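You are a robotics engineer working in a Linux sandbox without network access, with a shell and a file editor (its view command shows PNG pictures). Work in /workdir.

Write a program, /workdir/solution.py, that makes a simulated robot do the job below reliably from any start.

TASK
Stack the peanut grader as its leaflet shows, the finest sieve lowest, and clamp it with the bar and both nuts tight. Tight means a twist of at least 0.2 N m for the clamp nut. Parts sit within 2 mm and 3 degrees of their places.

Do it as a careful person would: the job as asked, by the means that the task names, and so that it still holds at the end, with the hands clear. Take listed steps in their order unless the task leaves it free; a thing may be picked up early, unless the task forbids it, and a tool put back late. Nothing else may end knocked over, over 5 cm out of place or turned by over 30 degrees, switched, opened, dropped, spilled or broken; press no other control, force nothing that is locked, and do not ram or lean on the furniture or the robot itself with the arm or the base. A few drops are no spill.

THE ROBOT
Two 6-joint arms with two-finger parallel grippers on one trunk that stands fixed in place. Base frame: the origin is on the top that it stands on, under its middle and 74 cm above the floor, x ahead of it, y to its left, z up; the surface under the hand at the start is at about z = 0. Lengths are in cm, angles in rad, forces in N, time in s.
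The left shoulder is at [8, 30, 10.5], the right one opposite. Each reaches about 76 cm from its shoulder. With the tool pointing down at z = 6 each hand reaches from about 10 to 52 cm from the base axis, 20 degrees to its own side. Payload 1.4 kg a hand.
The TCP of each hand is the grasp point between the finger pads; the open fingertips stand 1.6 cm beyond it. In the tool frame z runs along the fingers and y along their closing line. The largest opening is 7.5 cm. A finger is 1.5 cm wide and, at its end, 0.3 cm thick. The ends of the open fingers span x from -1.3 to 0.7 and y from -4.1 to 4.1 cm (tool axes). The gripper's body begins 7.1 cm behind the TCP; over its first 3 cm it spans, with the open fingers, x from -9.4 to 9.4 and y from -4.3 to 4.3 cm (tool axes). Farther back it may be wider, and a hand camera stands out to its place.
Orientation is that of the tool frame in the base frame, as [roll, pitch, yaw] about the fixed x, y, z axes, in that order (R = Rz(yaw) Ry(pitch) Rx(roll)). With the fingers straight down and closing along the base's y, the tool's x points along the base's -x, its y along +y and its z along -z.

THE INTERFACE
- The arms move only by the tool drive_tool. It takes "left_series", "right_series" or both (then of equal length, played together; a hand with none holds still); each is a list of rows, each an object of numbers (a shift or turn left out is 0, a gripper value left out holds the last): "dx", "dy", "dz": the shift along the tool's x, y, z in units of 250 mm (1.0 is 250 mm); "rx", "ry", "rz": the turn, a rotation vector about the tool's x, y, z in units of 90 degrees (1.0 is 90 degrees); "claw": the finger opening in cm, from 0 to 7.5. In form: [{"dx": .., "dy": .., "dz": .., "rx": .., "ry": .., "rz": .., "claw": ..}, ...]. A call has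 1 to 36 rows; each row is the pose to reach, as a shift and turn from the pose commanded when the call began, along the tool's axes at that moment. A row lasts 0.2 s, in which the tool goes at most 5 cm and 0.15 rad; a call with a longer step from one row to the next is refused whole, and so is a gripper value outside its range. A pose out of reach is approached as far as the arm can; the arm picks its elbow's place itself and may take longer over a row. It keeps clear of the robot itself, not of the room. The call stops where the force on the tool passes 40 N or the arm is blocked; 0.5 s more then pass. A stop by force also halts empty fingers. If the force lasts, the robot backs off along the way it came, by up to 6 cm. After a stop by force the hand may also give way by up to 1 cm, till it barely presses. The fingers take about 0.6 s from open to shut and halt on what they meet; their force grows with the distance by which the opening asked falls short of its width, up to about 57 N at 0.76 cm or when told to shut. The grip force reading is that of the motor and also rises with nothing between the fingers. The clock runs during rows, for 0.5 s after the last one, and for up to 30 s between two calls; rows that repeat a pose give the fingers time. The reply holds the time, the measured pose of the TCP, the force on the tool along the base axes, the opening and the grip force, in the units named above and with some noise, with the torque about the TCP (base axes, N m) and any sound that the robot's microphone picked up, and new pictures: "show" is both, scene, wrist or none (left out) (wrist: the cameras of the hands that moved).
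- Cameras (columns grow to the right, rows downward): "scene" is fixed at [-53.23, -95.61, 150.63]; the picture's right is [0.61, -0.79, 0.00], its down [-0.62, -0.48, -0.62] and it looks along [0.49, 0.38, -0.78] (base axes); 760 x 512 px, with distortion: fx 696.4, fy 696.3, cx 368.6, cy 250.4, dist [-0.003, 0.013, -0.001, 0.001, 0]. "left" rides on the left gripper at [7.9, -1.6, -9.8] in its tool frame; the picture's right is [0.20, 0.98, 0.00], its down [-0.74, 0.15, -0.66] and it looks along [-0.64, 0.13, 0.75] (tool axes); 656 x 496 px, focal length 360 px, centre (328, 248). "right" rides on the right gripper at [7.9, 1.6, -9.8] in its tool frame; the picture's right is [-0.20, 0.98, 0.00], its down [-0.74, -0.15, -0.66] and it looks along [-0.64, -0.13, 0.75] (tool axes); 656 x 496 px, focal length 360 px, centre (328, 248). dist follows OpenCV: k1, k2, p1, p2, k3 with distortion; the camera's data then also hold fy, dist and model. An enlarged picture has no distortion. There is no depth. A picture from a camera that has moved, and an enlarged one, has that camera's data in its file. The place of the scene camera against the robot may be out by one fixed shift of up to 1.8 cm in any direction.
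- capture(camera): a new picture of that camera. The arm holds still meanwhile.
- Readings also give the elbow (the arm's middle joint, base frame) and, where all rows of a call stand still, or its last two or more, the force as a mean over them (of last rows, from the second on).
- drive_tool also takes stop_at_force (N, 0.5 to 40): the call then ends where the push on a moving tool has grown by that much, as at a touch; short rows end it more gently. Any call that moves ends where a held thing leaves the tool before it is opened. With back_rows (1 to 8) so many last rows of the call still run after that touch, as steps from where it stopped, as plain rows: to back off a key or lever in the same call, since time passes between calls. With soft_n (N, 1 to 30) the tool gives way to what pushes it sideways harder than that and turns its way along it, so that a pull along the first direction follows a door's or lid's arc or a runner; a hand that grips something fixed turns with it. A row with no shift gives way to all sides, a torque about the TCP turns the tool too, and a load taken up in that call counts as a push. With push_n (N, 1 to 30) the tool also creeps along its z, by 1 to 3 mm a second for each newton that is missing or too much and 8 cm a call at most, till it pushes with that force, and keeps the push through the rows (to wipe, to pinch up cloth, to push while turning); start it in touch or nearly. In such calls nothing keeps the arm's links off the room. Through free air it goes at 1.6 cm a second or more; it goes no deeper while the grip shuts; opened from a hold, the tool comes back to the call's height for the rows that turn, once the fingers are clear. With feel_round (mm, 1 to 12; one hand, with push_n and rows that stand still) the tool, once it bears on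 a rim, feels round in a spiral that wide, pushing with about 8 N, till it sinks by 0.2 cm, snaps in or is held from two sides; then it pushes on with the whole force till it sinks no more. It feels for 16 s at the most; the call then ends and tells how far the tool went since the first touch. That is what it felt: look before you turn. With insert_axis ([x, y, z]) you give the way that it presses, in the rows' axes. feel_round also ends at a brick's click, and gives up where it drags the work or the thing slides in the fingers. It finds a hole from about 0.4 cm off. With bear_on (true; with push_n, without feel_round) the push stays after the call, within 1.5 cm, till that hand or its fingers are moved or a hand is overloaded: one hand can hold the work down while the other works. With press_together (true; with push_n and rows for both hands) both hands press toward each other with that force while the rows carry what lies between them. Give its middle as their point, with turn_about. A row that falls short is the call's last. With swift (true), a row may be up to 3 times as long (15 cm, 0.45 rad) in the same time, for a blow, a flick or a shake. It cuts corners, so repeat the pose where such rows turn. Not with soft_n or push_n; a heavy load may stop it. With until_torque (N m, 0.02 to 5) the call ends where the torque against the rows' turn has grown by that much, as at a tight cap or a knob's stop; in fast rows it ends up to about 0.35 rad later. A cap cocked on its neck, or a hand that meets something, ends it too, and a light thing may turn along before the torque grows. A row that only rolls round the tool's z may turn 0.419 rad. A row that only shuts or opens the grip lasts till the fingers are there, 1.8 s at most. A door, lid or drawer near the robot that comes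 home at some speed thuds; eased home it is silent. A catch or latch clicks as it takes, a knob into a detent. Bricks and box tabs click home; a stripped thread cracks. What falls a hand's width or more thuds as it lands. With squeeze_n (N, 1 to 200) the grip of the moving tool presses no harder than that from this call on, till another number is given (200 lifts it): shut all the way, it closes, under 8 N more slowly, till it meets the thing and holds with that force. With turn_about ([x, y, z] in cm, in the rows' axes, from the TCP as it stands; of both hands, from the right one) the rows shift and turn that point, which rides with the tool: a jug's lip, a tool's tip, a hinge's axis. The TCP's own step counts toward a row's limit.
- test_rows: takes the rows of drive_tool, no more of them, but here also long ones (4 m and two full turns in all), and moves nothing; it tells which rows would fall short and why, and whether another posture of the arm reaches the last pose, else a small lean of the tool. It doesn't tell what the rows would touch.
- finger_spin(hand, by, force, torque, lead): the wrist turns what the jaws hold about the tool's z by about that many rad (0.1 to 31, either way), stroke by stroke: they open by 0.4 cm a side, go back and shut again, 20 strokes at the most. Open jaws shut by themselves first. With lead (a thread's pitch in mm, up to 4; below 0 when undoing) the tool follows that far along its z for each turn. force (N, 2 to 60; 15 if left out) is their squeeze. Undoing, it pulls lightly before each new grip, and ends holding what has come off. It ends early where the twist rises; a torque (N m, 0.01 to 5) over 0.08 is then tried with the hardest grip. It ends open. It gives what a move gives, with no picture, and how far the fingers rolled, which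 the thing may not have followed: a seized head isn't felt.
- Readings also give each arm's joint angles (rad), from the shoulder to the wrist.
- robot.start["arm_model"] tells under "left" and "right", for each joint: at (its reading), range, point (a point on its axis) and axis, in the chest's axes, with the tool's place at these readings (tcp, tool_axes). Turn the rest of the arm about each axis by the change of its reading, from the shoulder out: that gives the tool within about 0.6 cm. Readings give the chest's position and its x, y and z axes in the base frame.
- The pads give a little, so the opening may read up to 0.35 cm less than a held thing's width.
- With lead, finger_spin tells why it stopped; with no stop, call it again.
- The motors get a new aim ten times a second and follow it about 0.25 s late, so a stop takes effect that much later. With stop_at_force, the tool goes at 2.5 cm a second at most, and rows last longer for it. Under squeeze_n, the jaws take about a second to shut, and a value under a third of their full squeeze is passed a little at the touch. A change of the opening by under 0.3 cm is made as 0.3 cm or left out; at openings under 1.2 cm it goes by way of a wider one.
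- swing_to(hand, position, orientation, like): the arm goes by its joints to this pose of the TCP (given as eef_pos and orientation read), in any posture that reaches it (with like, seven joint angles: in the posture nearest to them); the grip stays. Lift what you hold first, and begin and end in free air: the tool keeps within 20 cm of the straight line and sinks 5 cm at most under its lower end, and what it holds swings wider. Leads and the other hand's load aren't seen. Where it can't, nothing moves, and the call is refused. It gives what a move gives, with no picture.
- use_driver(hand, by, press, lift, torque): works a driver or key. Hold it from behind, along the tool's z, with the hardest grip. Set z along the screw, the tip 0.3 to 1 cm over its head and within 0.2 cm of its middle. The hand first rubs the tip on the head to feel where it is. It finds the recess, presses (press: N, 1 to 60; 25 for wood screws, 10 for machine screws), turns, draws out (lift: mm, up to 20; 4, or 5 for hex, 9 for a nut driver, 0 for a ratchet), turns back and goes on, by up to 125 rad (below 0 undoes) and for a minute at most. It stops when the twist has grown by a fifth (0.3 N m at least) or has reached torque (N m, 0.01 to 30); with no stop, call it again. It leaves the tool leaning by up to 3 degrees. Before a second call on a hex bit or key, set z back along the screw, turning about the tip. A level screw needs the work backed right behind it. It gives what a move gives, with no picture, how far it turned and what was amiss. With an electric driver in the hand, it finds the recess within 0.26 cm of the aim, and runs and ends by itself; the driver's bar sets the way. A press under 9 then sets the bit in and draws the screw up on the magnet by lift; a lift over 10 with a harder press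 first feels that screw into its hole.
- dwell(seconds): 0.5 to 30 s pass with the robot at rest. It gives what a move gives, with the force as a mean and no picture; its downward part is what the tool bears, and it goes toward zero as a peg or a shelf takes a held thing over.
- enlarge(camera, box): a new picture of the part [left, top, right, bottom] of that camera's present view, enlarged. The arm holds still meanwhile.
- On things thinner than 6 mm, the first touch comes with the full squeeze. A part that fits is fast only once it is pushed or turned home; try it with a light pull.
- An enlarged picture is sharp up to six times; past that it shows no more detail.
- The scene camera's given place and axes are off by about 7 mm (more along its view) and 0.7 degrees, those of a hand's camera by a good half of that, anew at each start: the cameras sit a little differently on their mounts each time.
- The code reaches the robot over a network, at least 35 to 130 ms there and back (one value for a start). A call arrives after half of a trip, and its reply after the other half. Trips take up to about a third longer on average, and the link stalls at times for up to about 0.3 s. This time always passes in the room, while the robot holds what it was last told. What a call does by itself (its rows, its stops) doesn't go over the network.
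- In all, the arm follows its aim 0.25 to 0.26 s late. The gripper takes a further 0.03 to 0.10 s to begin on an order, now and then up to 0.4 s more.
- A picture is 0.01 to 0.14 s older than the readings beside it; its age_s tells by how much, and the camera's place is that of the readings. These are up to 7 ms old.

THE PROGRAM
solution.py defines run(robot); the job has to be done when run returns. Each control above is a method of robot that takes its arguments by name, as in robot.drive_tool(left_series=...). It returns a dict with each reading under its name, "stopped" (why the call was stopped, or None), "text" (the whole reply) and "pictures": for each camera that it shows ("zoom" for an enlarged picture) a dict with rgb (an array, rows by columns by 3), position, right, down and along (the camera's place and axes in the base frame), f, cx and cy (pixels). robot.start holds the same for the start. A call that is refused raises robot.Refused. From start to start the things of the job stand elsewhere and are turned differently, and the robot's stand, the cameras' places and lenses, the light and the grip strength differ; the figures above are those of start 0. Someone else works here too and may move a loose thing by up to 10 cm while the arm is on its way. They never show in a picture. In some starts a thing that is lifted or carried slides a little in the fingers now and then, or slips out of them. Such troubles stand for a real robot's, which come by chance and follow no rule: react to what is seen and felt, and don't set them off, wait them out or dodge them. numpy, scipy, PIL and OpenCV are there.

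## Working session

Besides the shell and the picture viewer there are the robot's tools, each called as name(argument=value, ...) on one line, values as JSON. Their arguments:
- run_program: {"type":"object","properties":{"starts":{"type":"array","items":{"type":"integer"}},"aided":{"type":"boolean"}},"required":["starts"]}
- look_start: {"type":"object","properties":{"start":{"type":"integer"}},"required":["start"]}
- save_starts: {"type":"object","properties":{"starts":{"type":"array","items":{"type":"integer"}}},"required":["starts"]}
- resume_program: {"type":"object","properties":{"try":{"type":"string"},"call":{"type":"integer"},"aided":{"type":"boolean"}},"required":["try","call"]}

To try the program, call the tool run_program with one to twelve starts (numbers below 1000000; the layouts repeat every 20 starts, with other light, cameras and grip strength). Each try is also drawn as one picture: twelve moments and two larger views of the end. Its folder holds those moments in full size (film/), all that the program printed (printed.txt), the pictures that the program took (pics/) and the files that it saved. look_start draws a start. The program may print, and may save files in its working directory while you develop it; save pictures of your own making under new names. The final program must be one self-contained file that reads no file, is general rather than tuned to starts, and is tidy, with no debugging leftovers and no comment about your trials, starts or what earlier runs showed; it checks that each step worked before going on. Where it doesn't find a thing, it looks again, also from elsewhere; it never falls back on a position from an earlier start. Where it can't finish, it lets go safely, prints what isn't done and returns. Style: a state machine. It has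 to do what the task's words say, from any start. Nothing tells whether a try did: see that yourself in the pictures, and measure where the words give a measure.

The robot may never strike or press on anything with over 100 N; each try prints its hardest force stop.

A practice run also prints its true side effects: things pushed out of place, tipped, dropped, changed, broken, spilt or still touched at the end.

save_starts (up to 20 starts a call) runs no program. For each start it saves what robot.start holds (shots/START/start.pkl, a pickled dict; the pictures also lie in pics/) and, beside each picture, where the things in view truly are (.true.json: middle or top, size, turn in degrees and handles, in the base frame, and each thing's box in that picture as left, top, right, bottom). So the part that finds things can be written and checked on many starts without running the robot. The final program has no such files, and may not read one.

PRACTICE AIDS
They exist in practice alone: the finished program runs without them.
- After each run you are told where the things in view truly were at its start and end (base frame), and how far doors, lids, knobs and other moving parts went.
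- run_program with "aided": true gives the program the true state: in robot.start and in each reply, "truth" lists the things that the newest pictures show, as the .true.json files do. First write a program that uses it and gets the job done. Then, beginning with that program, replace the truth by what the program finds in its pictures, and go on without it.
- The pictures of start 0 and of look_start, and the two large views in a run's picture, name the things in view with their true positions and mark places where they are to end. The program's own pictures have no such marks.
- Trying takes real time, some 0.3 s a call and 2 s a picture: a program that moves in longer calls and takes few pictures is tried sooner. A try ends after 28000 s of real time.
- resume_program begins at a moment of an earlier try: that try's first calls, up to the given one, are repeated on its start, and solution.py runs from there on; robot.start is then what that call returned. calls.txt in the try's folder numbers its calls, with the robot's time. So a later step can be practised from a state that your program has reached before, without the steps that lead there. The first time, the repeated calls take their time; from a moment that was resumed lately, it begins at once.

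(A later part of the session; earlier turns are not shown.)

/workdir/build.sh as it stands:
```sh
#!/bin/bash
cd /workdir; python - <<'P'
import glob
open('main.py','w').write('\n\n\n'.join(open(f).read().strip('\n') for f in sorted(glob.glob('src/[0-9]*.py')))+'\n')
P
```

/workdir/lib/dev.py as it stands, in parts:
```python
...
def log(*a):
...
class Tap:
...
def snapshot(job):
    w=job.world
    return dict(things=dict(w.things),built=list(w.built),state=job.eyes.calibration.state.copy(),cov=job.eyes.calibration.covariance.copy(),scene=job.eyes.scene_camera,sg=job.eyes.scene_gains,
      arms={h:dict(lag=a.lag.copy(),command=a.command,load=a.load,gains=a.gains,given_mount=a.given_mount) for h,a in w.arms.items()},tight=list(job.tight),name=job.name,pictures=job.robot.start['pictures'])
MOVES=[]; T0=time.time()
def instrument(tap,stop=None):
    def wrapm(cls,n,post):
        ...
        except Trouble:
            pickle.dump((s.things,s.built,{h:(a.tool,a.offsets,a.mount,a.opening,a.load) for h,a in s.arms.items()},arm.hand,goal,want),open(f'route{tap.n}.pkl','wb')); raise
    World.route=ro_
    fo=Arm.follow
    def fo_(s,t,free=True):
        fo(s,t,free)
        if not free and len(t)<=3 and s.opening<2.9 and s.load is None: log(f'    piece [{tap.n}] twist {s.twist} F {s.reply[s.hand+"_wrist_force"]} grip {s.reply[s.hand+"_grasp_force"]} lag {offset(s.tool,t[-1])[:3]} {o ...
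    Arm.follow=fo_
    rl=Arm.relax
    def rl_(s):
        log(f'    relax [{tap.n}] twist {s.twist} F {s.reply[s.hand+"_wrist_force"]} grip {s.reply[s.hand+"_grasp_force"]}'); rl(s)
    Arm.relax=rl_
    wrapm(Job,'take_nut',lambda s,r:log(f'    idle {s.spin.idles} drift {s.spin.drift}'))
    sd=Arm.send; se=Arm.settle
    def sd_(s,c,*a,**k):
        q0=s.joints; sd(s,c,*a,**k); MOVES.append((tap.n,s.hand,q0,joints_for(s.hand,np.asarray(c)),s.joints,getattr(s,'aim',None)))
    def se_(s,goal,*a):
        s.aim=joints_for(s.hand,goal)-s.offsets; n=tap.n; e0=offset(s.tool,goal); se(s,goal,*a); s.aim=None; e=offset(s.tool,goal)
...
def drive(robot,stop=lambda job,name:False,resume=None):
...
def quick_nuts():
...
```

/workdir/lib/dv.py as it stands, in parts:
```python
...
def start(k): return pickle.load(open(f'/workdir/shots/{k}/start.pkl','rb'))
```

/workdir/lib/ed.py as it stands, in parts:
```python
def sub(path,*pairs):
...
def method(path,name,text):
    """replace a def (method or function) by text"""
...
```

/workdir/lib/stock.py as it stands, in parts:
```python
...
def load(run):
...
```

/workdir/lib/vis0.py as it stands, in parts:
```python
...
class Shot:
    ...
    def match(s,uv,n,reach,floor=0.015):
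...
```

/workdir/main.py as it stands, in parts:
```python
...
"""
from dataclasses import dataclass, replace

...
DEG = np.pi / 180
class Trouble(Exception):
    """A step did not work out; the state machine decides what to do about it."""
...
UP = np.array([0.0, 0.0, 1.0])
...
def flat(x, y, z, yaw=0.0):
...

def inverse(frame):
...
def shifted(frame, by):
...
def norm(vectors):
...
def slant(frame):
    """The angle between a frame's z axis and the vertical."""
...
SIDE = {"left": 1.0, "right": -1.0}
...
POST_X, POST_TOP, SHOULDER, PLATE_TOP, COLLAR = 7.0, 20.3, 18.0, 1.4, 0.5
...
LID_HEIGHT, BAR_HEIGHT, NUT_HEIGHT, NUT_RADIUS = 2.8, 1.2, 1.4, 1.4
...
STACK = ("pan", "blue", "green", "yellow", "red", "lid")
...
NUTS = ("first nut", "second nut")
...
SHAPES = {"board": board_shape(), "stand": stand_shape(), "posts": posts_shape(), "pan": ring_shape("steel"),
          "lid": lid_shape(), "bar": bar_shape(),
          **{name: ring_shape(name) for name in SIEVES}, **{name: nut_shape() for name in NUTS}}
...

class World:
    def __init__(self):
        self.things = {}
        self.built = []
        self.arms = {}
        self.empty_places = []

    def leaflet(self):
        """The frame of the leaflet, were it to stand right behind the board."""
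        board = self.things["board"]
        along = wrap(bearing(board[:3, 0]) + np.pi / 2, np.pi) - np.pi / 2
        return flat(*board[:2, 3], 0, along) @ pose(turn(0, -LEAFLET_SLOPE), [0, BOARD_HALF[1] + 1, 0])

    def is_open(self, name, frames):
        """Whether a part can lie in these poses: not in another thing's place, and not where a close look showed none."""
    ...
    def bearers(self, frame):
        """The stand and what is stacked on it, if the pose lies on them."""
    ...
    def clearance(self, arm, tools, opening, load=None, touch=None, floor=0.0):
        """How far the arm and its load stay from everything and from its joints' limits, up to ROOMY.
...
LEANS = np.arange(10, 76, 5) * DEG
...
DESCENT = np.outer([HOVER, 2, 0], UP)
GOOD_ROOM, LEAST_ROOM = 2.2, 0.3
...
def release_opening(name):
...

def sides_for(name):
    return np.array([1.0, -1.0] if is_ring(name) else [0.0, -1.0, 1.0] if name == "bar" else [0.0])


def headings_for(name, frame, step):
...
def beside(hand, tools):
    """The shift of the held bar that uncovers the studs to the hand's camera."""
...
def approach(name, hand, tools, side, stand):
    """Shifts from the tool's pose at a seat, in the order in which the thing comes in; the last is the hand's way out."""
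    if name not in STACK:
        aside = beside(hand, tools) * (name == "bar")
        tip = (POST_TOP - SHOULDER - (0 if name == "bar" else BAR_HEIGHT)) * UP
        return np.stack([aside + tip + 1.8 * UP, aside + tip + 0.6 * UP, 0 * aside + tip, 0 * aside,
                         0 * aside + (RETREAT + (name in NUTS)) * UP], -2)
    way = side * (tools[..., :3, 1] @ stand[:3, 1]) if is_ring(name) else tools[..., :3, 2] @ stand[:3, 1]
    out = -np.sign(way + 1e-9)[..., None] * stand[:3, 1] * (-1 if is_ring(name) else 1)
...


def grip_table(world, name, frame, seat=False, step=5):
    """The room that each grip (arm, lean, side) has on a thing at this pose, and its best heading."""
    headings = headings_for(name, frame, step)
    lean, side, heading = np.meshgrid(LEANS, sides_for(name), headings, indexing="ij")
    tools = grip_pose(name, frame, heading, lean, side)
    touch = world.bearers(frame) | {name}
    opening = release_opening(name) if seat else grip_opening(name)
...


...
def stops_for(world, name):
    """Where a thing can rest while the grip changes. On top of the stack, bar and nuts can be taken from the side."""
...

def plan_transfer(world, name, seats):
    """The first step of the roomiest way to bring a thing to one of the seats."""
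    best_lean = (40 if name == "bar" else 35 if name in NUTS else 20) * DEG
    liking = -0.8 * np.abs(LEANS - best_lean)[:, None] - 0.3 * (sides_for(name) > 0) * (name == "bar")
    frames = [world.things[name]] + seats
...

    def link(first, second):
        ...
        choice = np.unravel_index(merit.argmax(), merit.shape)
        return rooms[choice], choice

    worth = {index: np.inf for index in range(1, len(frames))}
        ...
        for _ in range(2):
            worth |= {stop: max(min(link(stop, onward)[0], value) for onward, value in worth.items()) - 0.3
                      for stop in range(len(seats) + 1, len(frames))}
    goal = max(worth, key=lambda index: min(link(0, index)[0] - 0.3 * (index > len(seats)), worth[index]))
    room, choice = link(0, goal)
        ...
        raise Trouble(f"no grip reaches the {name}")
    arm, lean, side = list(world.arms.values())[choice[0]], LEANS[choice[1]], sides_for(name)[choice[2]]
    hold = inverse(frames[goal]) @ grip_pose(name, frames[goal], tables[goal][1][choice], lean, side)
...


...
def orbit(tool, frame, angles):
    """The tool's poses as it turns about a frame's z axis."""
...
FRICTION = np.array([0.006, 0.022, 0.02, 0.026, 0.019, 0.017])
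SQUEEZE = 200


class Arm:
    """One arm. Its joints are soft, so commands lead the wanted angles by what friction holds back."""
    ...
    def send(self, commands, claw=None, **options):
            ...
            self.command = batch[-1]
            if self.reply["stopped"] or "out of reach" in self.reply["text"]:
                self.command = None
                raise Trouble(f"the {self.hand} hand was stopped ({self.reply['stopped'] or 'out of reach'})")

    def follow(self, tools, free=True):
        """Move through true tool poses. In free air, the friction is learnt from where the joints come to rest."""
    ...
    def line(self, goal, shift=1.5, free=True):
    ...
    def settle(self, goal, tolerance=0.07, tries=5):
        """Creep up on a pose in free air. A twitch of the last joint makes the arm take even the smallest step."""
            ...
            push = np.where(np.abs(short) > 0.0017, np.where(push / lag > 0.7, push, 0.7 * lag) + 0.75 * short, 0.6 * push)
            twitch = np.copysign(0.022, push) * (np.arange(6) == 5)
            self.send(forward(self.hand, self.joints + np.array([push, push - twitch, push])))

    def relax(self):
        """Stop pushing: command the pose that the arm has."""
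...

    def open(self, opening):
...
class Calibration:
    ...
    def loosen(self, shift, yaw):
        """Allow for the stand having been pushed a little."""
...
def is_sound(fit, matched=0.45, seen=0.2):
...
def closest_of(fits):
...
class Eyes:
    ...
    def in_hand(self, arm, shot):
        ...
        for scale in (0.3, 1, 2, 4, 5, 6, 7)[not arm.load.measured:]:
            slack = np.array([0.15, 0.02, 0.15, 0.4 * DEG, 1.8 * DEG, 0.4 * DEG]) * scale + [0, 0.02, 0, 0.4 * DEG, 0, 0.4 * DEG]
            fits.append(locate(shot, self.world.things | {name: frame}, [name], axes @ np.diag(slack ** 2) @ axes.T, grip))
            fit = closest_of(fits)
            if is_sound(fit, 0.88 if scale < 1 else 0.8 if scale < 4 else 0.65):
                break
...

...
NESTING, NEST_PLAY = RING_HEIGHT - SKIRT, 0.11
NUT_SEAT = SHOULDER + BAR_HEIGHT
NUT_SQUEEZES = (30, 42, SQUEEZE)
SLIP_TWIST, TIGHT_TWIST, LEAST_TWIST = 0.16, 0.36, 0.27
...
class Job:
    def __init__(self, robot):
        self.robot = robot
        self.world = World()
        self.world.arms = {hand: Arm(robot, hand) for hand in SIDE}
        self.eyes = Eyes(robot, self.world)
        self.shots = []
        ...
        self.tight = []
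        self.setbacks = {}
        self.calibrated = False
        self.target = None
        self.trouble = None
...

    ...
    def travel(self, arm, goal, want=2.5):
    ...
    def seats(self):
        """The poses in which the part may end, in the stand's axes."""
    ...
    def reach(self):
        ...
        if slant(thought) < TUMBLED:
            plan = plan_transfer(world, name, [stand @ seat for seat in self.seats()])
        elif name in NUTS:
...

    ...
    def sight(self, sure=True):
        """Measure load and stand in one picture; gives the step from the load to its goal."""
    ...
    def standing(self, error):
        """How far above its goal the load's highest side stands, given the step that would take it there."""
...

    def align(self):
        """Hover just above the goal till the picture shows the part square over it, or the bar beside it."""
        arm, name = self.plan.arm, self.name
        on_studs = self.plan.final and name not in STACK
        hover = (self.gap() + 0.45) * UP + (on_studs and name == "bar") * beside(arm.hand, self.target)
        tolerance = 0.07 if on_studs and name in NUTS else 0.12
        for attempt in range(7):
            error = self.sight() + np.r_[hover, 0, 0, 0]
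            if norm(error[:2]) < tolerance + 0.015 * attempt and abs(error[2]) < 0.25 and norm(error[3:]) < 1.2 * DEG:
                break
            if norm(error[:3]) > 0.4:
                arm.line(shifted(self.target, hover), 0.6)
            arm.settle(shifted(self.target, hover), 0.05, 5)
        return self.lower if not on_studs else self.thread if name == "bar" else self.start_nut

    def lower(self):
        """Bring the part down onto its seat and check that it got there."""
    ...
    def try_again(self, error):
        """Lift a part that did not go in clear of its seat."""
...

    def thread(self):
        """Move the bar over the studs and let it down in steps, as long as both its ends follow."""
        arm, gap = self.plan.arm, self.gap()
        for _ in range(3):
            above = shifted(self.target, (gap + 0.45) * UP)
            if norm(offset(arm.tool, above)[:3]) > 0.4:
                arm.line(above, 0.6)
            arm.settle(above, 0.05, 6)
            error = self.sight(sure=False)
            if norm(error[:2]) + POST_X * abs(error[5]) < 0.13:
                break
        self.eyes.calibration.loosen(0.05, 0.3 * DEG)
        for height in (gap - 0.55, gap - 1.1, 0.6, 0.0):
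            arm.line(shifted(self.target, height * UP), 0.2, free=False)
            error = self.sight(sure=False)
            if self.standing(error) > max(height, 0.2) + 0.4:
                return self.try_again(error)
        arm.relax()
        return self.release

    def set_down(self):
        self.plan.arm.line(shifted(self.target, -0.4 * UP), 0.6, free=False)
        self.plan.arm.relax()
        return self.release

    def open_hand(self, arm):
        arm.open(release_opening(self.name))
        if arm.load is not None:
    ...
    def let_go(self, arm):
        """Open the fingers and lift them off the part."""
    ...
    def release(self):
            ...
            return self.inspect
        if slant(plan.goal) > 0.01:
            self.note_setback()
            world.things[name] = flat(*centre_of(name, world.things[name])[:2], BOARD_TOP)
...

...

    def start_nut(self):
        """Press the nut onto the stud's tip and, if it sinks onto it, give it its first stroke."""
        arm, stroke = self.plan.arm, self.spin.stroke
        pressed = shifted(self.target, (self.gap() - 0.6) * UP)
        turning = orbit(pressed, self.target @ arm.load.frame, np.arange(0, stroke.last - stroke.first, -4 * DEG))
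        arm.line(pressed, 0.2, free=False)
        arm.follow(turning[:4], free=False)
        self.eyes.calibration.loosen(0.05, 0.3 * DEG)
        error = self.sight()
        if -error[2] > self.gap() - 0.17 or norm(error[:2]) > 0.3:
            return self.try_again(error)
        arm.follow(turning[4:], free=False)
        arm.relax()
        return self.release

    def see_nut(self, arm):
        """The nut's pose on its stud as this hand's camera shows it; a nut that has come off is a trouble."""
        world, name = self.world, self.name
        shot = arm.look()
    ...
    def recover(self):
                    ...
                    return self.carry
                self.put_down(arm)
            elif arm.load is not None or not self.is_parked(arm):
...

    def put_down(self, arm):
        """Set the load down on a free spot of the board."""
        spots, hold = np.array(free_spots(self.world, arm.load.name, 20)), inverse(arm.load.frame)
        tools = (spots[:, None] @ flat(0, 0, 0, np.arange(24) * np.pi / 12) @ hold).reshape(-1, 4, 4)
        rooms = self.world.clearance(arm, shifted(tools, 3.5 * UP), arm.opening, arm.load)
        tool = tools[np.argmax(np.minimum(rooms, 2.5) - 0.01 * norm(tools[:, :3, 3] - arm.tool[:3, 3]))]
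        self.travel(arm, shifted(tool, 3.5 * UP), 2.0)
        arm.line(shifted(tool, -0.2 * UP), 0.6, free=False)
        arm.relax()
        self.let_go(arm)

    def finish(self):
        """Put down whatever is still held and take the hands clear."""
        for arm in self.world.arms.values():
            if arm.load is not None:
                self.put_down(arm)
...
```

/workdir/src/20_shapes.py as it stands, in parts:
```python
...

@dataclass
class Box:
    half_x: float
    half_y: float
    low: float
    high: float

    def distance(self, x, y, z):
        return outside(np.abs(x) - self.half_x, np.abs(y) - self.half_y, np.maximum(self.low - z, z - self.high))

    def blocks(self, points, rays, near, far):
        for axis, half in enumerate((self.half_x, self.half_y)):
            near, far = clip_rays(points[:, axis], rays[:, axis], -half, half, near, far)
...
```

View /workdir/view/a.png

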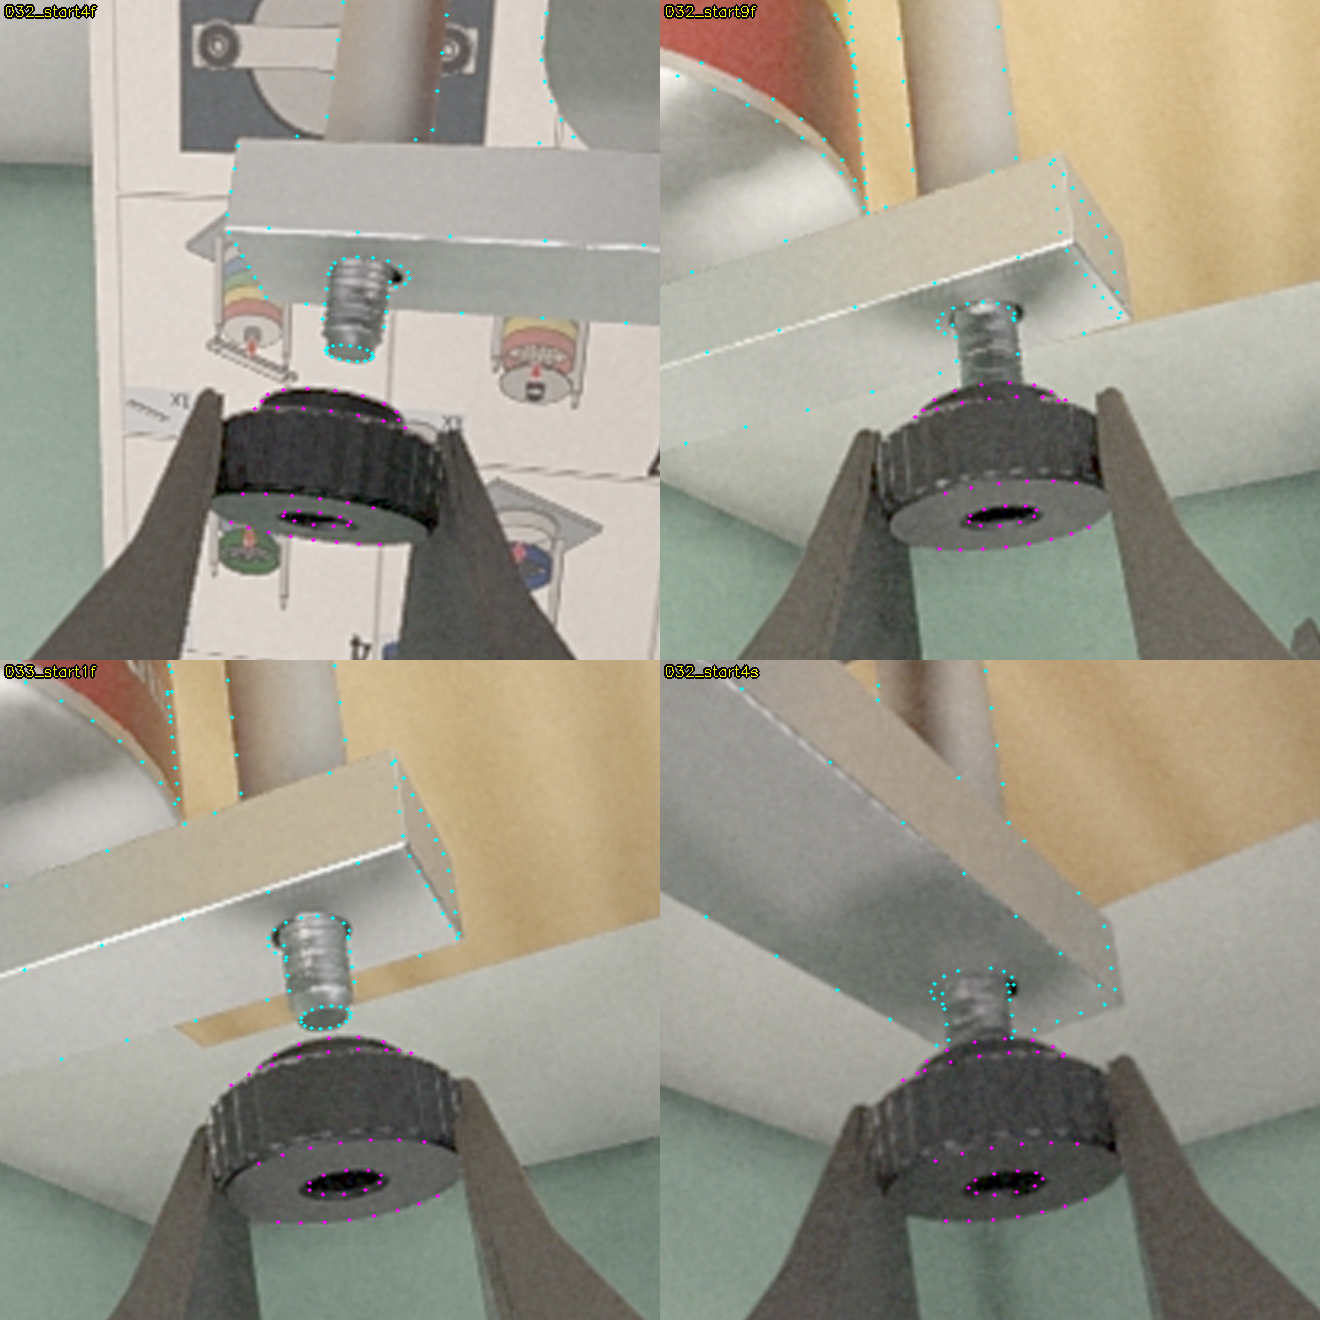

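```bash
cd /workdir; awk '/^reach second/{f=1} f' runs/033_start1/log.txt | awk '/final True/{f=1} f' | grep -v "settle" | grep -v "second nut ev" | head -42 | cut -c1-170
```

```text
    plan second nut right lean 50 side 0.0 pick 10 place [85. 50.] final True goal [43.02 -7.01 20.4 ] slant 0
grasp second nut [467] t=869 cpu=73 real=920
    shut [471] 2.59
carry second nut [473] t=878 cpu=74 real=930
    stroke right lean 50 85..30 merit 6.0
        fit 705 s164 posts+ ev 0.49 cl 0.54 m 0.72 seen 0.25 step [ 0.07 -0.12 -0.17] [-0.15 -0.06 -0.14]
    sight [475] [ 0.11 -0.   -2.94] [-3.15  0.25  0.5 ] load [ 0.79 -0.03  1.96] F [-7.7, 0.7, -7.2] TRUE [-6.87  0.28 22.05] tilt 3
align second nut [475] t=883 cpu=74 real=936
        fit 708 s165 posts+ ev 0.49 cl 0.56 m 0.78 seen 0.24 step [ 0.05 -0.11 -0.14] [-0.1  -0.03 -0.05]
    sight [476] [ 0.12 -0.07 -2.89] [-0.15 -0.87  0.54] load [ 0.8  -0.    2.02] F [-8.7, 0.1, -7.5] TRUE [-6.87  0.28 22.15] tilt 3
        fit 711 s166 posts+ ev 1.06 cl 0.88 m 0.67 seen 0.36 step [ 0.01 -0.04 -0.12] [-0.2   0.06  0.12]
        fit 712 s166 posts+ ev 1.01 cl 0.92 m 0.74 seen 0.36 step [ 0.    0.05 -0.17] [-0.38  0.17  0.52]
    sight [482] [-0.03  0.03 -1.62] [0.03 0.29 0.05] load [0.77 0.01 2.06] F [-4.6, -0.9, -5.2] TRUE [-6.97  0.38 20.85] tilt 3
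start_nut second nut [482] t=892 cpu=75 real=948
        fit 716 s167 posts+ ev 0.82 cl 0.77 m 0.72 seen 0.30 step [-0.13  0.07 -0.08] [-0.15  0.15  0.34]
    sight [485] [-0.04 -0.03 -1.07] [-1.19  0.71 12.12] load [0.76 0.01 2.08] F [7.4, -0.3, 5.5] TRUE [-6.86  0.38 20.25] tilt 4
align second nut [486] t=899 cpu=75 real=964
        fit 719 s168 posts+ ev 0.65 cl 0.69 m 0.71 seen 0.31 step [-0.16 -0.02 -0.08] [-0.14  0.13  0.2 ]
    sight [487] [ 0.16  0.02 -1.47] [-0.14 -0.08 12.03] load [0.75 0.   2.09] F [-7.7, -2.0, -6.0] TRUE [-6.67  0.48 20.65] tilt 3
        fit 722 s169 posts+ ev 1.02 cl 0.89 m 0.69 seen 0.35 step [ 0.05 -0.12 -0.15] [-0.21  0.08  0.09]
        fit 723 s169 posts+ ev 1.02 cl 0.88 m 0.67 seen 0.35 step [ 0.05 -0.14 -0.15] [-0.27  0.09  0.22]
    sight [491] [ 0.14 -0.03 -1.6 ] [-3.27  0.39  0.23] load [ 0.75 -0.03  2.01] F [-3.4, 1.5, -1.8] TRUE [-6.77  0.28 20.75] tilt 3
        fit 726 s170 posts+ ev 1.04 cl 0.88 m 0.67 seen 0.33 step [-0.11  0.04 -0.13] [-0.2   0.03  0.34]
        fit 727 s170 posts+ ev 1.03 cl 0.87 m 0.67 seen 0.33 step [-0.1   0.01 -0.14] [-0.32  0.03  0.58]
    sight [494] [-0.14  0.17 -1.52] [-0.29  0.24  0.1 ] load [ 0.75 -0.02  2.  ] F [-6.9, -1.5, -5.9] TRUE [-7.11  0.48 20.65] tilt 0
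        fit 733 s171 posts+ ev 1.13 cl 0.90 m 0.66 seen 0.33 step [-0.01 -0.1  -0.04] [-0.09  0.05  0.08]
        fit 734 s171 posts+ ev 1.13 cl 0.90 m 0.66 seen 0.33 step [-0.01 -0.13 -0.04] [-0.19  0.06  0.23]
    sight [500] [ 0.04 -0.19 -1.28] [ 3.3  -2.23 -0.02] load [ 0.72 -0.03  2.13] F [0.1, 0.5, -3.9] TRUE [-6.9   0.18 20.45] tilt 0
        fit 739 s172 posts+ ev 0.95 cl 0.86 m 0.69 seen 0.36 step [ 0.04 -0.09 -0.13] [-0.2   0.05  0.1 ]
        fit 740 s172 posts+ ev 0.93 cl 0.86 m 0.70 seen 0.36 step [ 0.06 -0.03 -0.17] [-0.43  0.07  0.32]
    sight [506] [ 0.08 -1.16 -1.35] [0.89 1.02 0.05] load [0.14 0.03 3.17] F [-2.7, 0.6, -3.3] TRUE [-6.77  0.38 20.75] tilt 3
        fit 745 s173 posts+ ev 1.02 cl 0.87 m 0.68 seen 0.36 step [-0.02 -0.06 -0.2 ] [-0.16  0.15  0.11]
        fit 746 s173 posts+ ev 1.02 cl 0.86 m 0.68 seen 0.35 step [-0.04 -0.16 -0.18] [-0.44  0.21  0.26]
    sight [511] [ 0.06 -0.09 -1.6 ] [-0.25 -0.72 -0.02] load [0.08 0.09 3.27] F [0.0, 1.3, 1.4] TRUE [-6.88  1.58 20.95] tilt 4
start_nut second nut [511] t=930 cpu=78 real=1002
        fit 751 s174 posts+ ev 0.92 cl 0.83 m 0.69 seen 0.34 step [-0.12  0.09 -0.05] [0.03 0.16 0.42]
        fit 752 s174 posts+ ev 0.89 cl 0.81 m 0.72 seen 0.33 step [-0.11  0.1  -0.05] [0.11 0.17 0.69]
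    sight [514] [-0.11  0.09 -0.26] [ 0.45 -0.12 12.29] load [0.04 0.08 3.31] F [7.3, 0.1, 3.0] TRUE [ 7.    0.02 19.85] tilt 0
    relax [515] twist 0.14 F [6.4, 2.5, 4.3] grip 26.5
release second nut [516] t=939 cpu=78 real=1014
      [517 drive_tool] None heard: thud
inspect second nut [518] t=942 cpu=78 real=1017
```

```bash
cd /workdir; grep -E "fit 7(2[89]|3[0-9]|4[0-4]) " runs/033_start1/log.txt | grep nut | cut -c1-150; python - <<'E'
import re,glob,collections,numpy as np
# how far in-hand fits go: number of scales tried, by part
for r in sorted(glob.glob('/workdir/runs/03[23]*/log.txt')):
    prev=None; out=[]
    for l in open(r):
        m=re.match(r'(\w+) (.*) \[\d+\] t=',l)
        if m:
            nm=m.group(2)
            if m.group(1)=='grasp': prev=None
        m=re.match(r'\s+sight \[(\d+)\].*load \[([^\]]*)\]',l)
        if m:
            v=np.array(m.group(2).split(),float)
            if prev is not None and np.linalg.norm(v-prev)>0.4 and nm!='bar': out.append(f'{nm[:3]}@{m.group(1)}:{np.linalg.norm(v-prev):.1f}')
            prev=v
    print(r.split('/')[-2],' '.join(out))
E
```

```text
        fit 728 s171 second nut ev 0.49 cl 1.21 m 0.80 seen 0.57 step [ 0.01 -0.01 -0.  ] [ 0.09 -0.12 -0.04]
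        fit 729 s171 second nut ev 0.48 cl 1.19 m 0.78 seen 0.57 step [ 0.01 -0.05  0.  ] [ 0.09 -0.15 -0.03]
        fit 730 s171 second nut ev 0.49 cl 1.21 m 0.79 seen 0.57 step [ 0.01 -0.08  0.01] [-0.01 -0.14 -0.04]
        fit 731 s171 second nut ev 0.86 cl 1.30 m 0.65 seen 0.69 step [ 0.05  1.15 -0.26] [-4.06  0.56  0.15]
        fit 732 s171 second nut ev 0.60 cl 1.34 m 0.89 seen 0.59 step [ 0.08  0.18 -0.04] [-3.15  1.86 -0.27]
        fit 735 s172 second nut ev 0.54 cl 1.17 m 0.74 seen 0.59 step [ 0.   -0.   -0.01] [ 0.04  0.36 -0.02]
        fit 736 s172 second nut ev 0.53 cl 1.17 m 0.74 seen 0.59 step [ 0.01 -0.01 -0.01] [ 0.15  0.68 -0.03]
        fit 737 s172 second nut ev 0.70 cl 1.13 m 0.64 seen 0.62 step [ 0.05  0.81 -0.15] [-1.46 -0.31  0.06]
        fit 738 s172 second nut ev 0.78 cl 1.34 m 0.70 seen 0.69 step [ 0.08  1.19 -0.17] [-0.78  0.34  0.07]
        fit 741 s173 second nut ev 0.85 cl 1.37 m 0.72 seen 0.67 step [-0.  0.  0.] [0.03 0.08 0.02]
        fit 742 s173 second nut ev 0.81 cl 1.39 m 0.74 seen 0.67 step [-0.    0.03 -0.  ] [0.11 0.13 0.03]
        fit 743 s173 second nut ev 0.83 cl 1.34 m 0.70 seen 0.67 step [ 0.    0.06 -0.01] [0.21 0.36 0.06]
        fit 744 s173 second nut ev 0.88 cl 1.55 m 0.78 seen 0.74 step [-0.04  0.11 -0.01] [0.35 1.04 0.58]
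032_start12 gre@224:0.6 gre@226:0.5
032_start13 
032_start17 
032_start18 pan@100:0.9 pan@111:0.6
032_start4 
032_start6 
032_start9 
033_start0 
033_start1 sec@506:1.2
033_start2 
033_start3 
033_start5 
033_start7 
```

```bash
cd /workdir; for r in runs/02[4-9]* runs/03[0-3]*; do f=$r/log.txt; [ -f $f ] || continue; n=$(grep -c "^grasp" $f); [ $n -gt 0 ] && echo "$(basename $r) grasps $n: $(awk '/^[a-z_]+ .*\[/{st=$1" "$2} /drive_tool.*left the tool/{printf "LEFT(%s) ",st} /thud/{printf "thud(%s) ",st}' $f)"; done; grep -i -h -E "side effect|dropped|slip" runs/033_start[23]/printed.txt | head
```

```text
028_start0 grasps 1: 
028_start7 grasps 1: 
028_start9 grasps 2: 
032_start12 grasps 3: 
032_start13 grasps 2: 
032_start17 grasps 10: 
032_start18 grasps 8: 
032_start4 grasps 10: 
032_start6 grasps 7: 
032_start9 grasps 11: LEFT(grasp first) 
033_start0 grasps 11: 
033_start1 grasps 10: thud(release second) 
033_start2 grasps 13: LEFT(carry bar) 
033_start3 grasps 29: LEFT(carry bar) thud(carry bar) 
033_start5 grasps 12: 
033_start7 grasps 17: 
```

```bash
cd /workdir; python - <<'E'
import pickle,glob,numpy as np,sys
sys.path.insert(0,'/workdir')
np.set_printoptions(precision=3,suppress=True,linewidth=200)
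P=[]
for f in glob.glob('/workdir/runs/032*/moves.pkl'):
    for n,h,q0,cmd,q,aim in pickle.load(open(f,'rb')):
        if aim is not None and np.abs(aim-q).max()<0.004: P.append(cmd[-1]-q)
P=np.array(P); print(len(P)); print(np.percentile(P,[0.5,2,50,98,99.5],axis=0))
E
grep -n "feel_round" -r lib/*.py solution.py | head -3; cat solution.py | head -40
```

```text
488
[[-0.011 -0.04  -0.081 -0.054 -0.031 -0.021]
 [-0.009 -0.037 -0.037 -0.04  -0.021 -0.017]
 [ 0.    -0.004 -0.007 -0.013  0.003 -0.   ]
 [ 0.008  0.022  0.017  0.025  0.021  0.018]
 [ 0.01   0.038  0.021  0.063  0.025  0.024]]
import sys; sys.path.insert(0,'/workdir/lib')
from dev import *
def run(robot):
    out=[]; arms={h:Arm(robot,h) for h in SIDE}; L,R=arms['left'],arms['right']
    for a in (L,R):
        x,y,z,heading,lean,roll=to_params(a.tool); H=np.linspace(z,28,12); a.open(2.0)
        a.follow(from_params(vector(x,y,H,heading,np.maximum(lean,(H-13)*2.5*DEG),roll)))
    def grab():
        whole=robot.start['pictures']['scene']; c=camera_pose(whole); sh=Shot(whole,c,1); p=sh.pixels(skeleton('right',R.joints)[1][3])
        z=robot.enlarge(camera='scene',box=[p[0]-90,p[1]-61,p[0]+90,p[1]+61])['pictures']['zoom']
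        w=robot.capture(camera='left')['pictures']['left']
        out.append((R.joints,R.opening,z,w))
    L.line(from_params(np.array([33,14,30,-80*DEG,50*DEG,0])),2)
    R.line(from_params(np.array([40,-24,28,0,38*DEG,0])),2); grab()
    R.line(from_params(np.array([38,-20,28,60*DEG,50*DEG,0])),2); grab()
    R.line(from_params(np.array([34,-36,28,-60*DEG,50*DEG,0])),2); grab()
    pickle.dump(out,open('arm.pkl','wb'))
```

```bash
cd /workdir; cp -r src src_bak_035; cat > /tmp/e2.py <<'E'
from ed import *
sub('60_arm','''            if self.reply["stopped"] or "out of reach" in self.reply["text"]:
                self.command = None
                raise Trouble(f"the {self.hand} hand was stopped ({self.reply['stopped'] or 'out of reach'})")
''','''            mishap = self.reply["stopped"] or next((words for words in MISHAPS if words in self.reply["text"]), None)
            if mishap:
                self.command = None
                raise Trouble(f"{self.hand} arm: {mishap}")
''','''SQUEEZE = 200
''','''SQUEEZE = 200
MISHAPS = ("out of reach", "leant on")
''','''            twitch = np.copysign''','''            push = np.clip(push, -2.1 * FRICTION, 2.1 * FRICTION)
            twitch = np.copysign''','''    def relax(self):''','''    def feel_round(self, force):
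        """Press the load down and feel round with it till it sinks."""
        self.relax()
        down = self.command[:3, :3].T @ -UP
        self.reply = self.robot.drive_tool(**{self.hand + "_series": [{}] * 3}, push_n=force, feel_round=5, insert_axis=down.tolist())
        self.command = None

    def relax(self):''')
sub('70_eyes','''            fit = closest_of(fits)
            if is_sound(fit, 0.88''','''            fit = max(fits, key=lambda fit: fit.closeness - 0.3 * norm(fit.step[:3]))
            if is_sound(fit, 0.88''','''            slack = np.array([0.15, 0.02, 0.15, 0.4 * DEG, 1.8 * DEG, 0.4 * DEG]) * scale + [0, 0.02, 0, 0.4 * DEG, 0, 0.4 * DEG]
''','''            slide = 0.1 if name == "bar" or name in NUTS else 0.15
            slack = np.array([slide, 0.02, slide, 0.4 * DEG, 2 * DEG, 0.4 * DEG]) * scale + [0, 0.02, 0, 0.4 * DEG, 0, 0.4 * DEG]
''')
sub('40_plans','''def sides_for(name):''','''def leans_for(name):
    """The leans of a grip; the bar is not held so that the camera sees it just end on."""
    return LEANS[np.abs(LEANS - 55 * DEG) > 7 * DEG] if name == "bar" else LEANS


def sides_for(name):''','''np.meshgrid(LEANS, sides_for(name)''','''np.meshgrid(leans_for(name), sides_for(name)''',
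'''def plan_transfer(world, name, seats):
    """The first step of the roomiest way to bring a thing to one of the seats."""
''','''def plan_transfer(world, name, seats, toll=0.3):
    """The first step of the roomiest way to bring a thing to one of the seats; each stop counts as so much less room."""
''','''np.abs(LEANS - best_lean)''','''np.abs(leans_for(name) - best_lean)''',
'''        return rooms[choice], choice
''','''        return rooms[choice] - 20 * (rooms[choice] < LEAST_ROOM), choice
''','''worth.items()) - 0.3
''','''worth.items()) - toll
''','''[0] - 0.3 * (index > len(seats))''','''[0] - toll * (index > len(seats))''','''LEANS[choice[1]]''','''leans_for(name)[choice[1]]''',
'''[aside + tip + 1.8 * UP, aside + tip + 0.6 * UP,''','''[aside + tip + 1.8 * UP, aside + tip + 0.8 * UP,''')
sub('80_job','''        self.setbacks = {}
''','''        self.setbacks = {}
        self.stops = {}
''','''[stand @ seat for seat in self.seats()])''','''[stand @ seat for seat in self.seats()], 0.3 + 0.25 * self.stops.get(name, 0) ** 2)''',
'''        if slant(plan.goal) > 0.01:
''','''        self.stops[name] = self.stops.get(name, 0) + 1
        if slant(plan.goal) > 0.01:
''')
method('80_job','align','''    def align(self):
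        """Hover just above the goal till the picture shows the part square over it, or the bar beside it."""
        arm, name = self.plan.arm, self.name
        on_studs = self.plan.final and name not in STACK
        hover, tolerance = (self.gap() + 0.45) * UP, 0.08 if on_studs else 0.12
        if on_studs and name == "bar":
            hover, tolerance = (self.gap() + BAR_HOVER) * UP + beside(arm.hand, self.target), 0.3
        for attempt in range(7):
            error = self.sight() + np.r_[hover, 0, 0, 0]
            if norm(error[:2]) < tolerance + 0.015 * attempt and abs(error[2]) < 0.25 and norm(error[3:]) < (1.2 + 0.4 * attempt) * DEG:
                break
            if norm(error[:3]) > 0.4:
                arm.line(shifted(self.target, hover), 0.6)
            arm.settle(shifted(self.target, hover), 0.05, 5)
        return self.lower if not on_studs else self.thread if name == "bar" else self.start_nut
''')
method('80_job','thread','''    def thread(self):
        """Move the bar over the studs and let it down in steps, as long as both its ends follow."""
        arm, gap = self.plan.arm, self.gap()
        arm.line(shifted(self.target, (gap + BAR_HOVER) * UP), 0.6)
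        for height in (BAR_HOVER, 0.5, 0.5):
            arm.settle(shifted(self.target, (gap + height) * UP), 0.05, 6)
            error = self.sight(sure=False)
            if height < BAR_HOVER and norm(error[:2]) + POST_X * abs(error[5]) < 0.13:
                break
        self.eyes.calibration.loosen(0.05, 0.3 * DEG)
        for height in (gap - 0.55, gap - 1.1, 0.6, 0.0):
            arm.line(shifted(self.target, height * UP), 0.2, free=False)
            if self.standing(self.sight(sure=False)) > max(height, 0.2) + 0.4:
                return self.feel_for_studs
        arm.relax()
        return self.release

    def feel_for_studs(self):
        """Press on a bar that has not dropped onto the studs, and feel round with it."""
        for _ in range(2):
            self.plan.arm.feel_round(10)
            self.eyes.calibration.loosen(0.1, 0.6 * DEG)
            error = self.sight(sure=False)
            if -error[2] < 0.6 or self.standing(error) < 1.2:
                return self.release
        return self.try_again(error)
''')
method('80_job','start_nut','''    def start_nut(self):
        """Press the nut onto the stud's tip, feel round with it unless it sinks onto it, and give it its first stroke."""
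        arm, stroke = self.plan.arm, self.spin.stroke
        angles = np.arange(0, stroke.last - stroke.first, -4 * DEG)
        pressed = shifted(self.target, (self.gap() - 0.6) * UP)
        arm.line(pressed, 0.2, free=False)
        arm.follow(orbit(pressed, self.target @ arm.load.frame, angles[:4]), free=False)
        self.eyes.calibration.loosen(0.05, 0.3 * DEG)
        error = self.sight()
        if -error[2] > self.gap() - 0.17:
            arm.feel_round(8)
            error = self.sight()
        if not 0.17 < self.gap() + error[2] < 0.6 or norm(error[:2]) > 0.6:
            return self.try_again(error)
        arm.follow(orbit(shifted(arm.tool, -0.3 * UP), arm.tool @ arm.load.frame, angles[:-3]), free=False)
        arm.relax()
        return self.release
''')
method('80_job','put_down','''    def put_down(self, arm):
        """Set the load down where there is most room for it and for the hand."""
        world, load = self.world, arm.load
        turns = flat(0, 0, 0, np.linspace(0, 2 * np.pi, 24 if SHAPES[load.name].round else 2, endpoint=False))
        stops = stops_for(world, load.name) + [world.things["stand"] @ self.plan.goal] * (not self.plan.final)
        tools = np.array([stop @ turns @ inverse(load.frame) for stop in stops])
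        rooms = np.array([world.clearance(arm, shifted(options[:, None], DESCENT), release_opening(load.name), touch=world.bearers(stop))
                          for stop, options in zip(stops, tools)]).min(-1)
        merit = np.minimum(rooms, 2.5) - 0.01 * norm(tools[..., :3, 3] - arm.tool[:3, 3])
        tool = tools.reshape(-1, 4, 4)[merit.argmax()]
        self.travel(arm, shifted(tool, 3.5 * UP), 2.0)
        arm.line(shifted(tool, -0.2 * UP), 0.6, free=False)
        arm.relax()
        self.let_go(arm)
''')
sub('80_job','''NUT_SEAT = SHOULDER + BAR_HEIGHT
''','''NUT_SEAT, BAR_HOVER = SHOULDER + BAR_HEIGHT, 1.1
''')
sub('../lib/dev','''    rl=Arm.relax
''','''    wrapm(Arm,'feel_round',lambda s,r,*a:log(f'    felt [{tap.n}] t={tap.t:.0f}'))
    rl=Arm.relax
''',"tight=list(job.tight),","tight=list(job.tight),stops=dict(job.stops),")
E
PYTHONPATH=lib python /tmp/e2.py; ./build.sh; export OMP_NUM_THREADS=1 OPENBLAS_NUM_THREADS=1; python lib/barb.py | tail -1; cd lib; python feas3.py "range(20)" | sed 's/ p .*|b \([lr][0-9]\)/ b \1/' | cut -c1-200; ls ../runs/033_start{0,2,3,5,7}/snap*
```

```text
all 96 ok 95 median abs [0.09 0.07 0.09] 90% [0.72 0.37 1.22]
0 b r45:3.0>top l70-:1.2|f r35:4.0 (r35 90)|s r35:4.0 (r35 95)
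1 b r35:4.0|f r35:4.0 (r35 95)|s r35:3.6>top r55:3.2 (r35 75)
2 b r25:4.0>top r40:4.0>top r40:3.6>top r40:3.9>top|f l35:2.6>brd r35:4.0 (r35 100)|s r35:4.0 (r35 85)
3 b r35-:4.0>top l65-:1.5|f r35:3.9 (r35 90)|s r35:4.0 (r35 90)
4 b r35:2.6>brd r45+:2.9|f l35:4.0 (l40 100)|s r35:4.0 (r40 100)
5 b l40:3.3>top l65-:1.5|f l45:4.0 (l45 110)|s r40:2.3 (r50 110)
6 b l40-:3.5>top r65+:1.5|f l40:2.3 (l50 110)|s r45:4.0 (r45 105)
7 b r45+:4.0>top r65+:1.5|f l40:4.0 (l45 110)|s r40:3.6 (r45 110)
8 b l45:4.0>top r65+:1.5|f l40:4.0 (l45 110)|s r45:3.2 (r55 95)
9 b l40:2.7>brd r40+:3.3|f r35:4.0 (r45 110)|s r40:3.0>top l65:1.6 (r50 35)
10 b l40-:3.3>top l65-:1.5|f l40:3.6 (l45 110)|s r40:2.5 (r55 105)
11 b l45-:2.9|f l35:4.0 (l35 90)|s r40:4.0 (r40 105)
12 b l35:2.8|f l35:4.0 (l35 90)|s r35:2.6>brd l40:3.3>top l65:1.6 (l45 35)
13 b r10:2.4>brd l40-:3.3|f l35:4.0 (l40 105)|s l40:3.0>top r60:3.8 (r45 50)
14 b r35+:2.6>brd r45+:2.9|f l35:3.4 (l45 105)|s r35:4.0 (r35 90)
15 b l40-:2.7>brd l45-:2.9|f l35:2.6>brd r35:3.8 (r35 90)|s r35:4.0 (r35 90)
16 b l45-:2.9|f l40:4.0 (l40 100)|s r30:3.9 (r35 90)
17 b l40+:2.7>brd r40+:3.3|f l35:3.2 (r40 105)|s r40:3.0>top l50:3.0 (l45 75)
18 b r45-:3.9>top l65-:1.5|f r35:4.0 (r35 90)|s r40:4.0 (r35 95)
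19 b l45-:2.9|f l35:4.0 (l40 105)|s r35:4.0 (r35 90)
../runs/033_start0/snap120.pkl
../runs/033_start0/snap149.pkl
../runs/033_start0/snap181.pkl
../runs/033_start0/snap210.pkl
../runs/033_start0/snap236.pkl
../runs/033_start0/snap57.pkl
../runs/033_start0/snap87.pkl
../runs/033_start2/snap125.pkl
../runs/033_start2/snap175.pkl
../runs/033_start2/snap203.pkl
../runs/033_start2/snap230.pkl
../runs/033_start2/snap259.pkl
../runs/033_start2/snap368.pkl
../runs/033_start2/snap59.pkl
../runs/033_start2/snap93.pkl
../runs/033_start3/snap1055.pkl
../runs/033_start3/snap336.pkl
../runs/033_start3/snap369.pkl
../runs/033_start3/snap406.pkl
../runs/033_start3/snap516.pkl
../runs/033_start3/snap559.pkl
../runs/033_start3/snap58.pkl
../runs/033_start3/snap596.pkl
../runs/033_start5/snap122.pkl
../runs/033_start5/snap164.pkl
../runs/033_start5/snap197.pkl
../runs/033_start5/snap226.pkl
../runs/033_start5/snap268.pkl
../runs/033_start5/snap59.pkl
../runs/033_start5/snap94.pkl
../runs/033_start7/snap112.pkl
../runs/033_start7/snap139.pkl
../runs/033_start7/snap202.pkl
../runs/033_start7/snap233.pkl
../runs/033_start7/snap343.pkl
../runs/033_start7/snap59.pkl
../runs/033_start7/snap83.pkl
```

```bash
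cd /workdir; cat > /tmp/e3.py <<'E'
from ed import *
sub('30_world','''class World:
    def __init__(self):
        self.things = {}
        self.built = []
        self.arms = {}
        self.empty_places = []
''','''@dataclass
class World:
    arms: dict = field(default_factory=dict)
    things: dict = field(default_factory=dict)
    built: list = field(default_factory=list)
    empty_places: list = field(default_factory=list)

    def supposing(self, name, frame):
        """The world as it would be with a thing in another pose or, without one, gone."""
        things = {other: at for other, at in (self.things | {name: frame}).items() if at is not None}
        return replace(self, things=things)
''')
sub('00_head','dataclass, replace','dataclass, field, replace')
sub('40_plans','''    headings = headings_for(name, frame, step)
''','''    world, headings = world.supposing(name, None if seat else frame), headings_for(name, frame, step)
''')
sub('80_job','''        self.world = World()
        self.world.arms = {hand: Arm(robot, hand) for hand in SIDE}
''','''        self.world = World({hand: Arm(robot, hand) for hand in SIDE})
''')
E
PYTHONPATH=lib python /tmp/e3.py; ./build.sh; export OMP_NUM_THREADS=1 OPENBLAS_NUM_THREADS=1; cd lib; python feas3.py "range(20)" | cut -c1-200
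```

```text
0 p r15-:1.8|b r20-:1.8|g r35-:2.0|y r35-:2.6|r r25-:2.9|l r25:3.3|b r45:3.0>top l70-:1.2|f r35:4.0 (r35 90)|s r35:4.0 (r35 95)
1 p l40+:2.4|b l40+:2.4|g r40+:2.6|y r40+:3.0|r l30+:3.4|l r20:3.3|b r35:4.0|f r35:4.0 (r35 95)|s r35:3.6>top r55:3.2 (r35 75)
2 p r20-:1.5|b l40-:2.5|g r10-:2.0|y r35-:2.6|r r25-:3.2|l r20:3.2|b l40-:2.4>brd r45-:3.7>top l65-:1.5|f l35:2.6>brd r35:4.0 (r35 100)|s r35:4.0 (r35 85)
3 p r45+:0.2|b r45+:2.7|g r40+:2.7|y r40+:3.0|r r25+:3.2|l r20:3.1|b r35-:4.0>top l65-:1.5|f r35:3.9 (r35 90)|s r35:4.0 (r35 90)
4 p r40-:2.3|b l40-:2.5|g r40-:2.6|y l20-:2.6|r l25-:3.2|l r30:3.1|b r30:2.6>brd r45+:2.9|f l35:4.0 (l40 100)|s r35:4.0 (r40 100)
5 p l40-:2.5|b l40-:2.5|g r40-:2.6|y l35-:2.5|r l25-:3.2|l r40:2.8|b l40:3.3>top l65-:1.5|f l45:4.0 (l45 110)|s r40:2.3 (r50 110)
6 p l45-:2.1|b l40-:2.5|g r40-:2.6|y r40-:3.0|r l35-:3.3|l r45:3.3|b l40-:3.5>top r65+:1.5|f l40:2.3 (l50 110)|s r45:4.0 (r45 105)
7 p l40-:2.4|b l40-:2.5|g r40-:2.6|y r35-:2.6|r l30-:3.3|l r40:2.9|b r45+:4.0>top r65+:1.5|f l40:4.0 (l45 110)|s r40:3.6 (r45 110)
8 p r40-:2.4|b l40-:2.5|g r40-:2.6|y l40-:3.0|r l25-:3.2|l l35:3.3|b l45:4.0>top r65+:1.5|f l40:4.0 (l45 110)|s r45:3.2 (r55 95)
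9 p r40+:1.5|b l40+:2.5|g r40+:2.6|y r40+:2.9|r l35+:3.2|l r35:3.1|b l40:2.4>brd r40+:3.3|f r35:4.0 (r45 110)|s r40:3.0>top l70:1.1 (r50 35)
10 p l40-:2.4|b l40-:2.4|g r40-:2.6|y l35-:2.6|r l30-:3.1|l r40:3.0|b l40-:3.3>top l65-:1.5|f l40:3.6 (l45 110)|s r40:2.5 (r55 105)
11 p r40-:1.7|b l40-:2.4|g r40-:2.7|y l20-:2.4|r l25-:3.2|l r25:2.9|b l45-:2.9|f l35:4.0 (l35 90)|s r40:4.0 (r40 105)
12 p r40+:2.5|b l40+:2.4|g r40+:2.7|y r40+:3.1|r l20+:3.0|l r50:3.2|b l35:2.8|f l35:4.0 (l35 90)|s r35:2.6>brd l40:3.3>top l65:1.6 (l45 35)
13 p r40+:2.5|b l40+:2.5|g r40+:2.6|y l35+:2.6|r l25+:3.2|l r35:3.0|b r10:2.4>brd l40-:3.3|f l35:4.0 (l40 105)|s l40:3.0>top r60:3.8 (r45 50)
14 p l40-:2.5|b l40-:2.5|g r40-:2.7|y r40-:3.0|r l25-:3.2|l r30:3.1|b r35+:2.6>brd r45+:2.9|f l35:3.4 (l45 105)|s r35:4.0 (r35 90)
15 p l45-:2.4|b l45+:2.2|g r40+:2.6|y r40+:3.0|r r30+:3.3|l r20:2.9|b l40-:2.7>brd l45-:2.9|f l35:2.6>brd r35:3.8 (r35 90)|s r35:4.0 (r35 90)
16 p r40-:2.2|b l40-:2.4|g r40-:2.6|y l20-:2.5|r l25-:3.2|l r25:2.6|b l45-:2.9|f l40:4.0 (l40 100)|s r30:3.9 (r35 90)
17 p r40+:1.5|b l40+:2.5|g r40+:2.6|y r35+:2.6|r l25+:3.2|l r30:3.2|b l40+:2.4>brd r40+:3.3|f l35:3.2 (r40 105)|s r40:3.0>top l50:3.0 (l45 75)
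18 p r20-:1.5|b l40-:2.5|g r10-:2.0|y r35-:2.3|r r25-:3.2|l r20:2.9|b r45-:3.9>top l65-:1.5|f r35:4.0 (r35 90)|s r40:4.0 (r35 95)
19 p r40-:2.5|b l40-:2.5|g r40-:2.6|y l20-:2.6|r l25-:3.2|l r30:3.3|b l45-:2.9|f l35:4.0 (l40 105)|s r35:4.0 (r35 90)
```

```bash
cd /workdir; cat >> lib/dev.py <<'E'
def which(robot):
    """the snapshot that belongs to the moment this run was resumed from"""
    import glob,re
    t=robot.start.get('t',0)
    if t<1: return None
    here={h:np.array(robot.start[h+'_eef_pos']) for h in SIDE}; best=(9,None)
    for f in glob.glob('/workdir/runs/0[3-9]*/log.txt')+glob.glob('/workdir/runs/1*/log.txt'):
        for n,tt in re.findall(r'^choose .*\[(\d+)\] t=(\d+)',open(f).read(),re.M):
            if abs(int(tt)-t)<1.1:
                p=f.replace('log.txt',f'snap{n}.pkl'); S=pickle.load(open(p,'rb'))
                d=sum(norm(S['arms'][h]['command'][:3,3]-here[h]) for h in SIDE if S['arms'][h]['command'] is not None)
                best=min(best,(d,p))
    print('resume',best); return best[1]
E
cat > solution.py <<'E'
import sys; sys.path.insert(0,'/workdir/lib')
from dev import *
def run(robot):
    quick_nuts(); drive(robot,lambda job,name: job.troubles>3 or time.time()-T0>1500 or sum(job.setbacks.values())>6,which(robot))
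E
grep -E "^choose" runs/033_start{0,2,5,7}/log.txt | grep lid
```

```text
runs/033_start0/log.txt:choose lid [236] t=473 cpu=51 real=475
runs/033_start2/log.txt:choose lid [259] t=513 cpu=54 real=526
runs/033_start5/log.txt:choose lid [268] t=514 cpu=50 real=541
runs/033_start7/log.txt:choose lid [343] t=680 cpu=63 real=706
```

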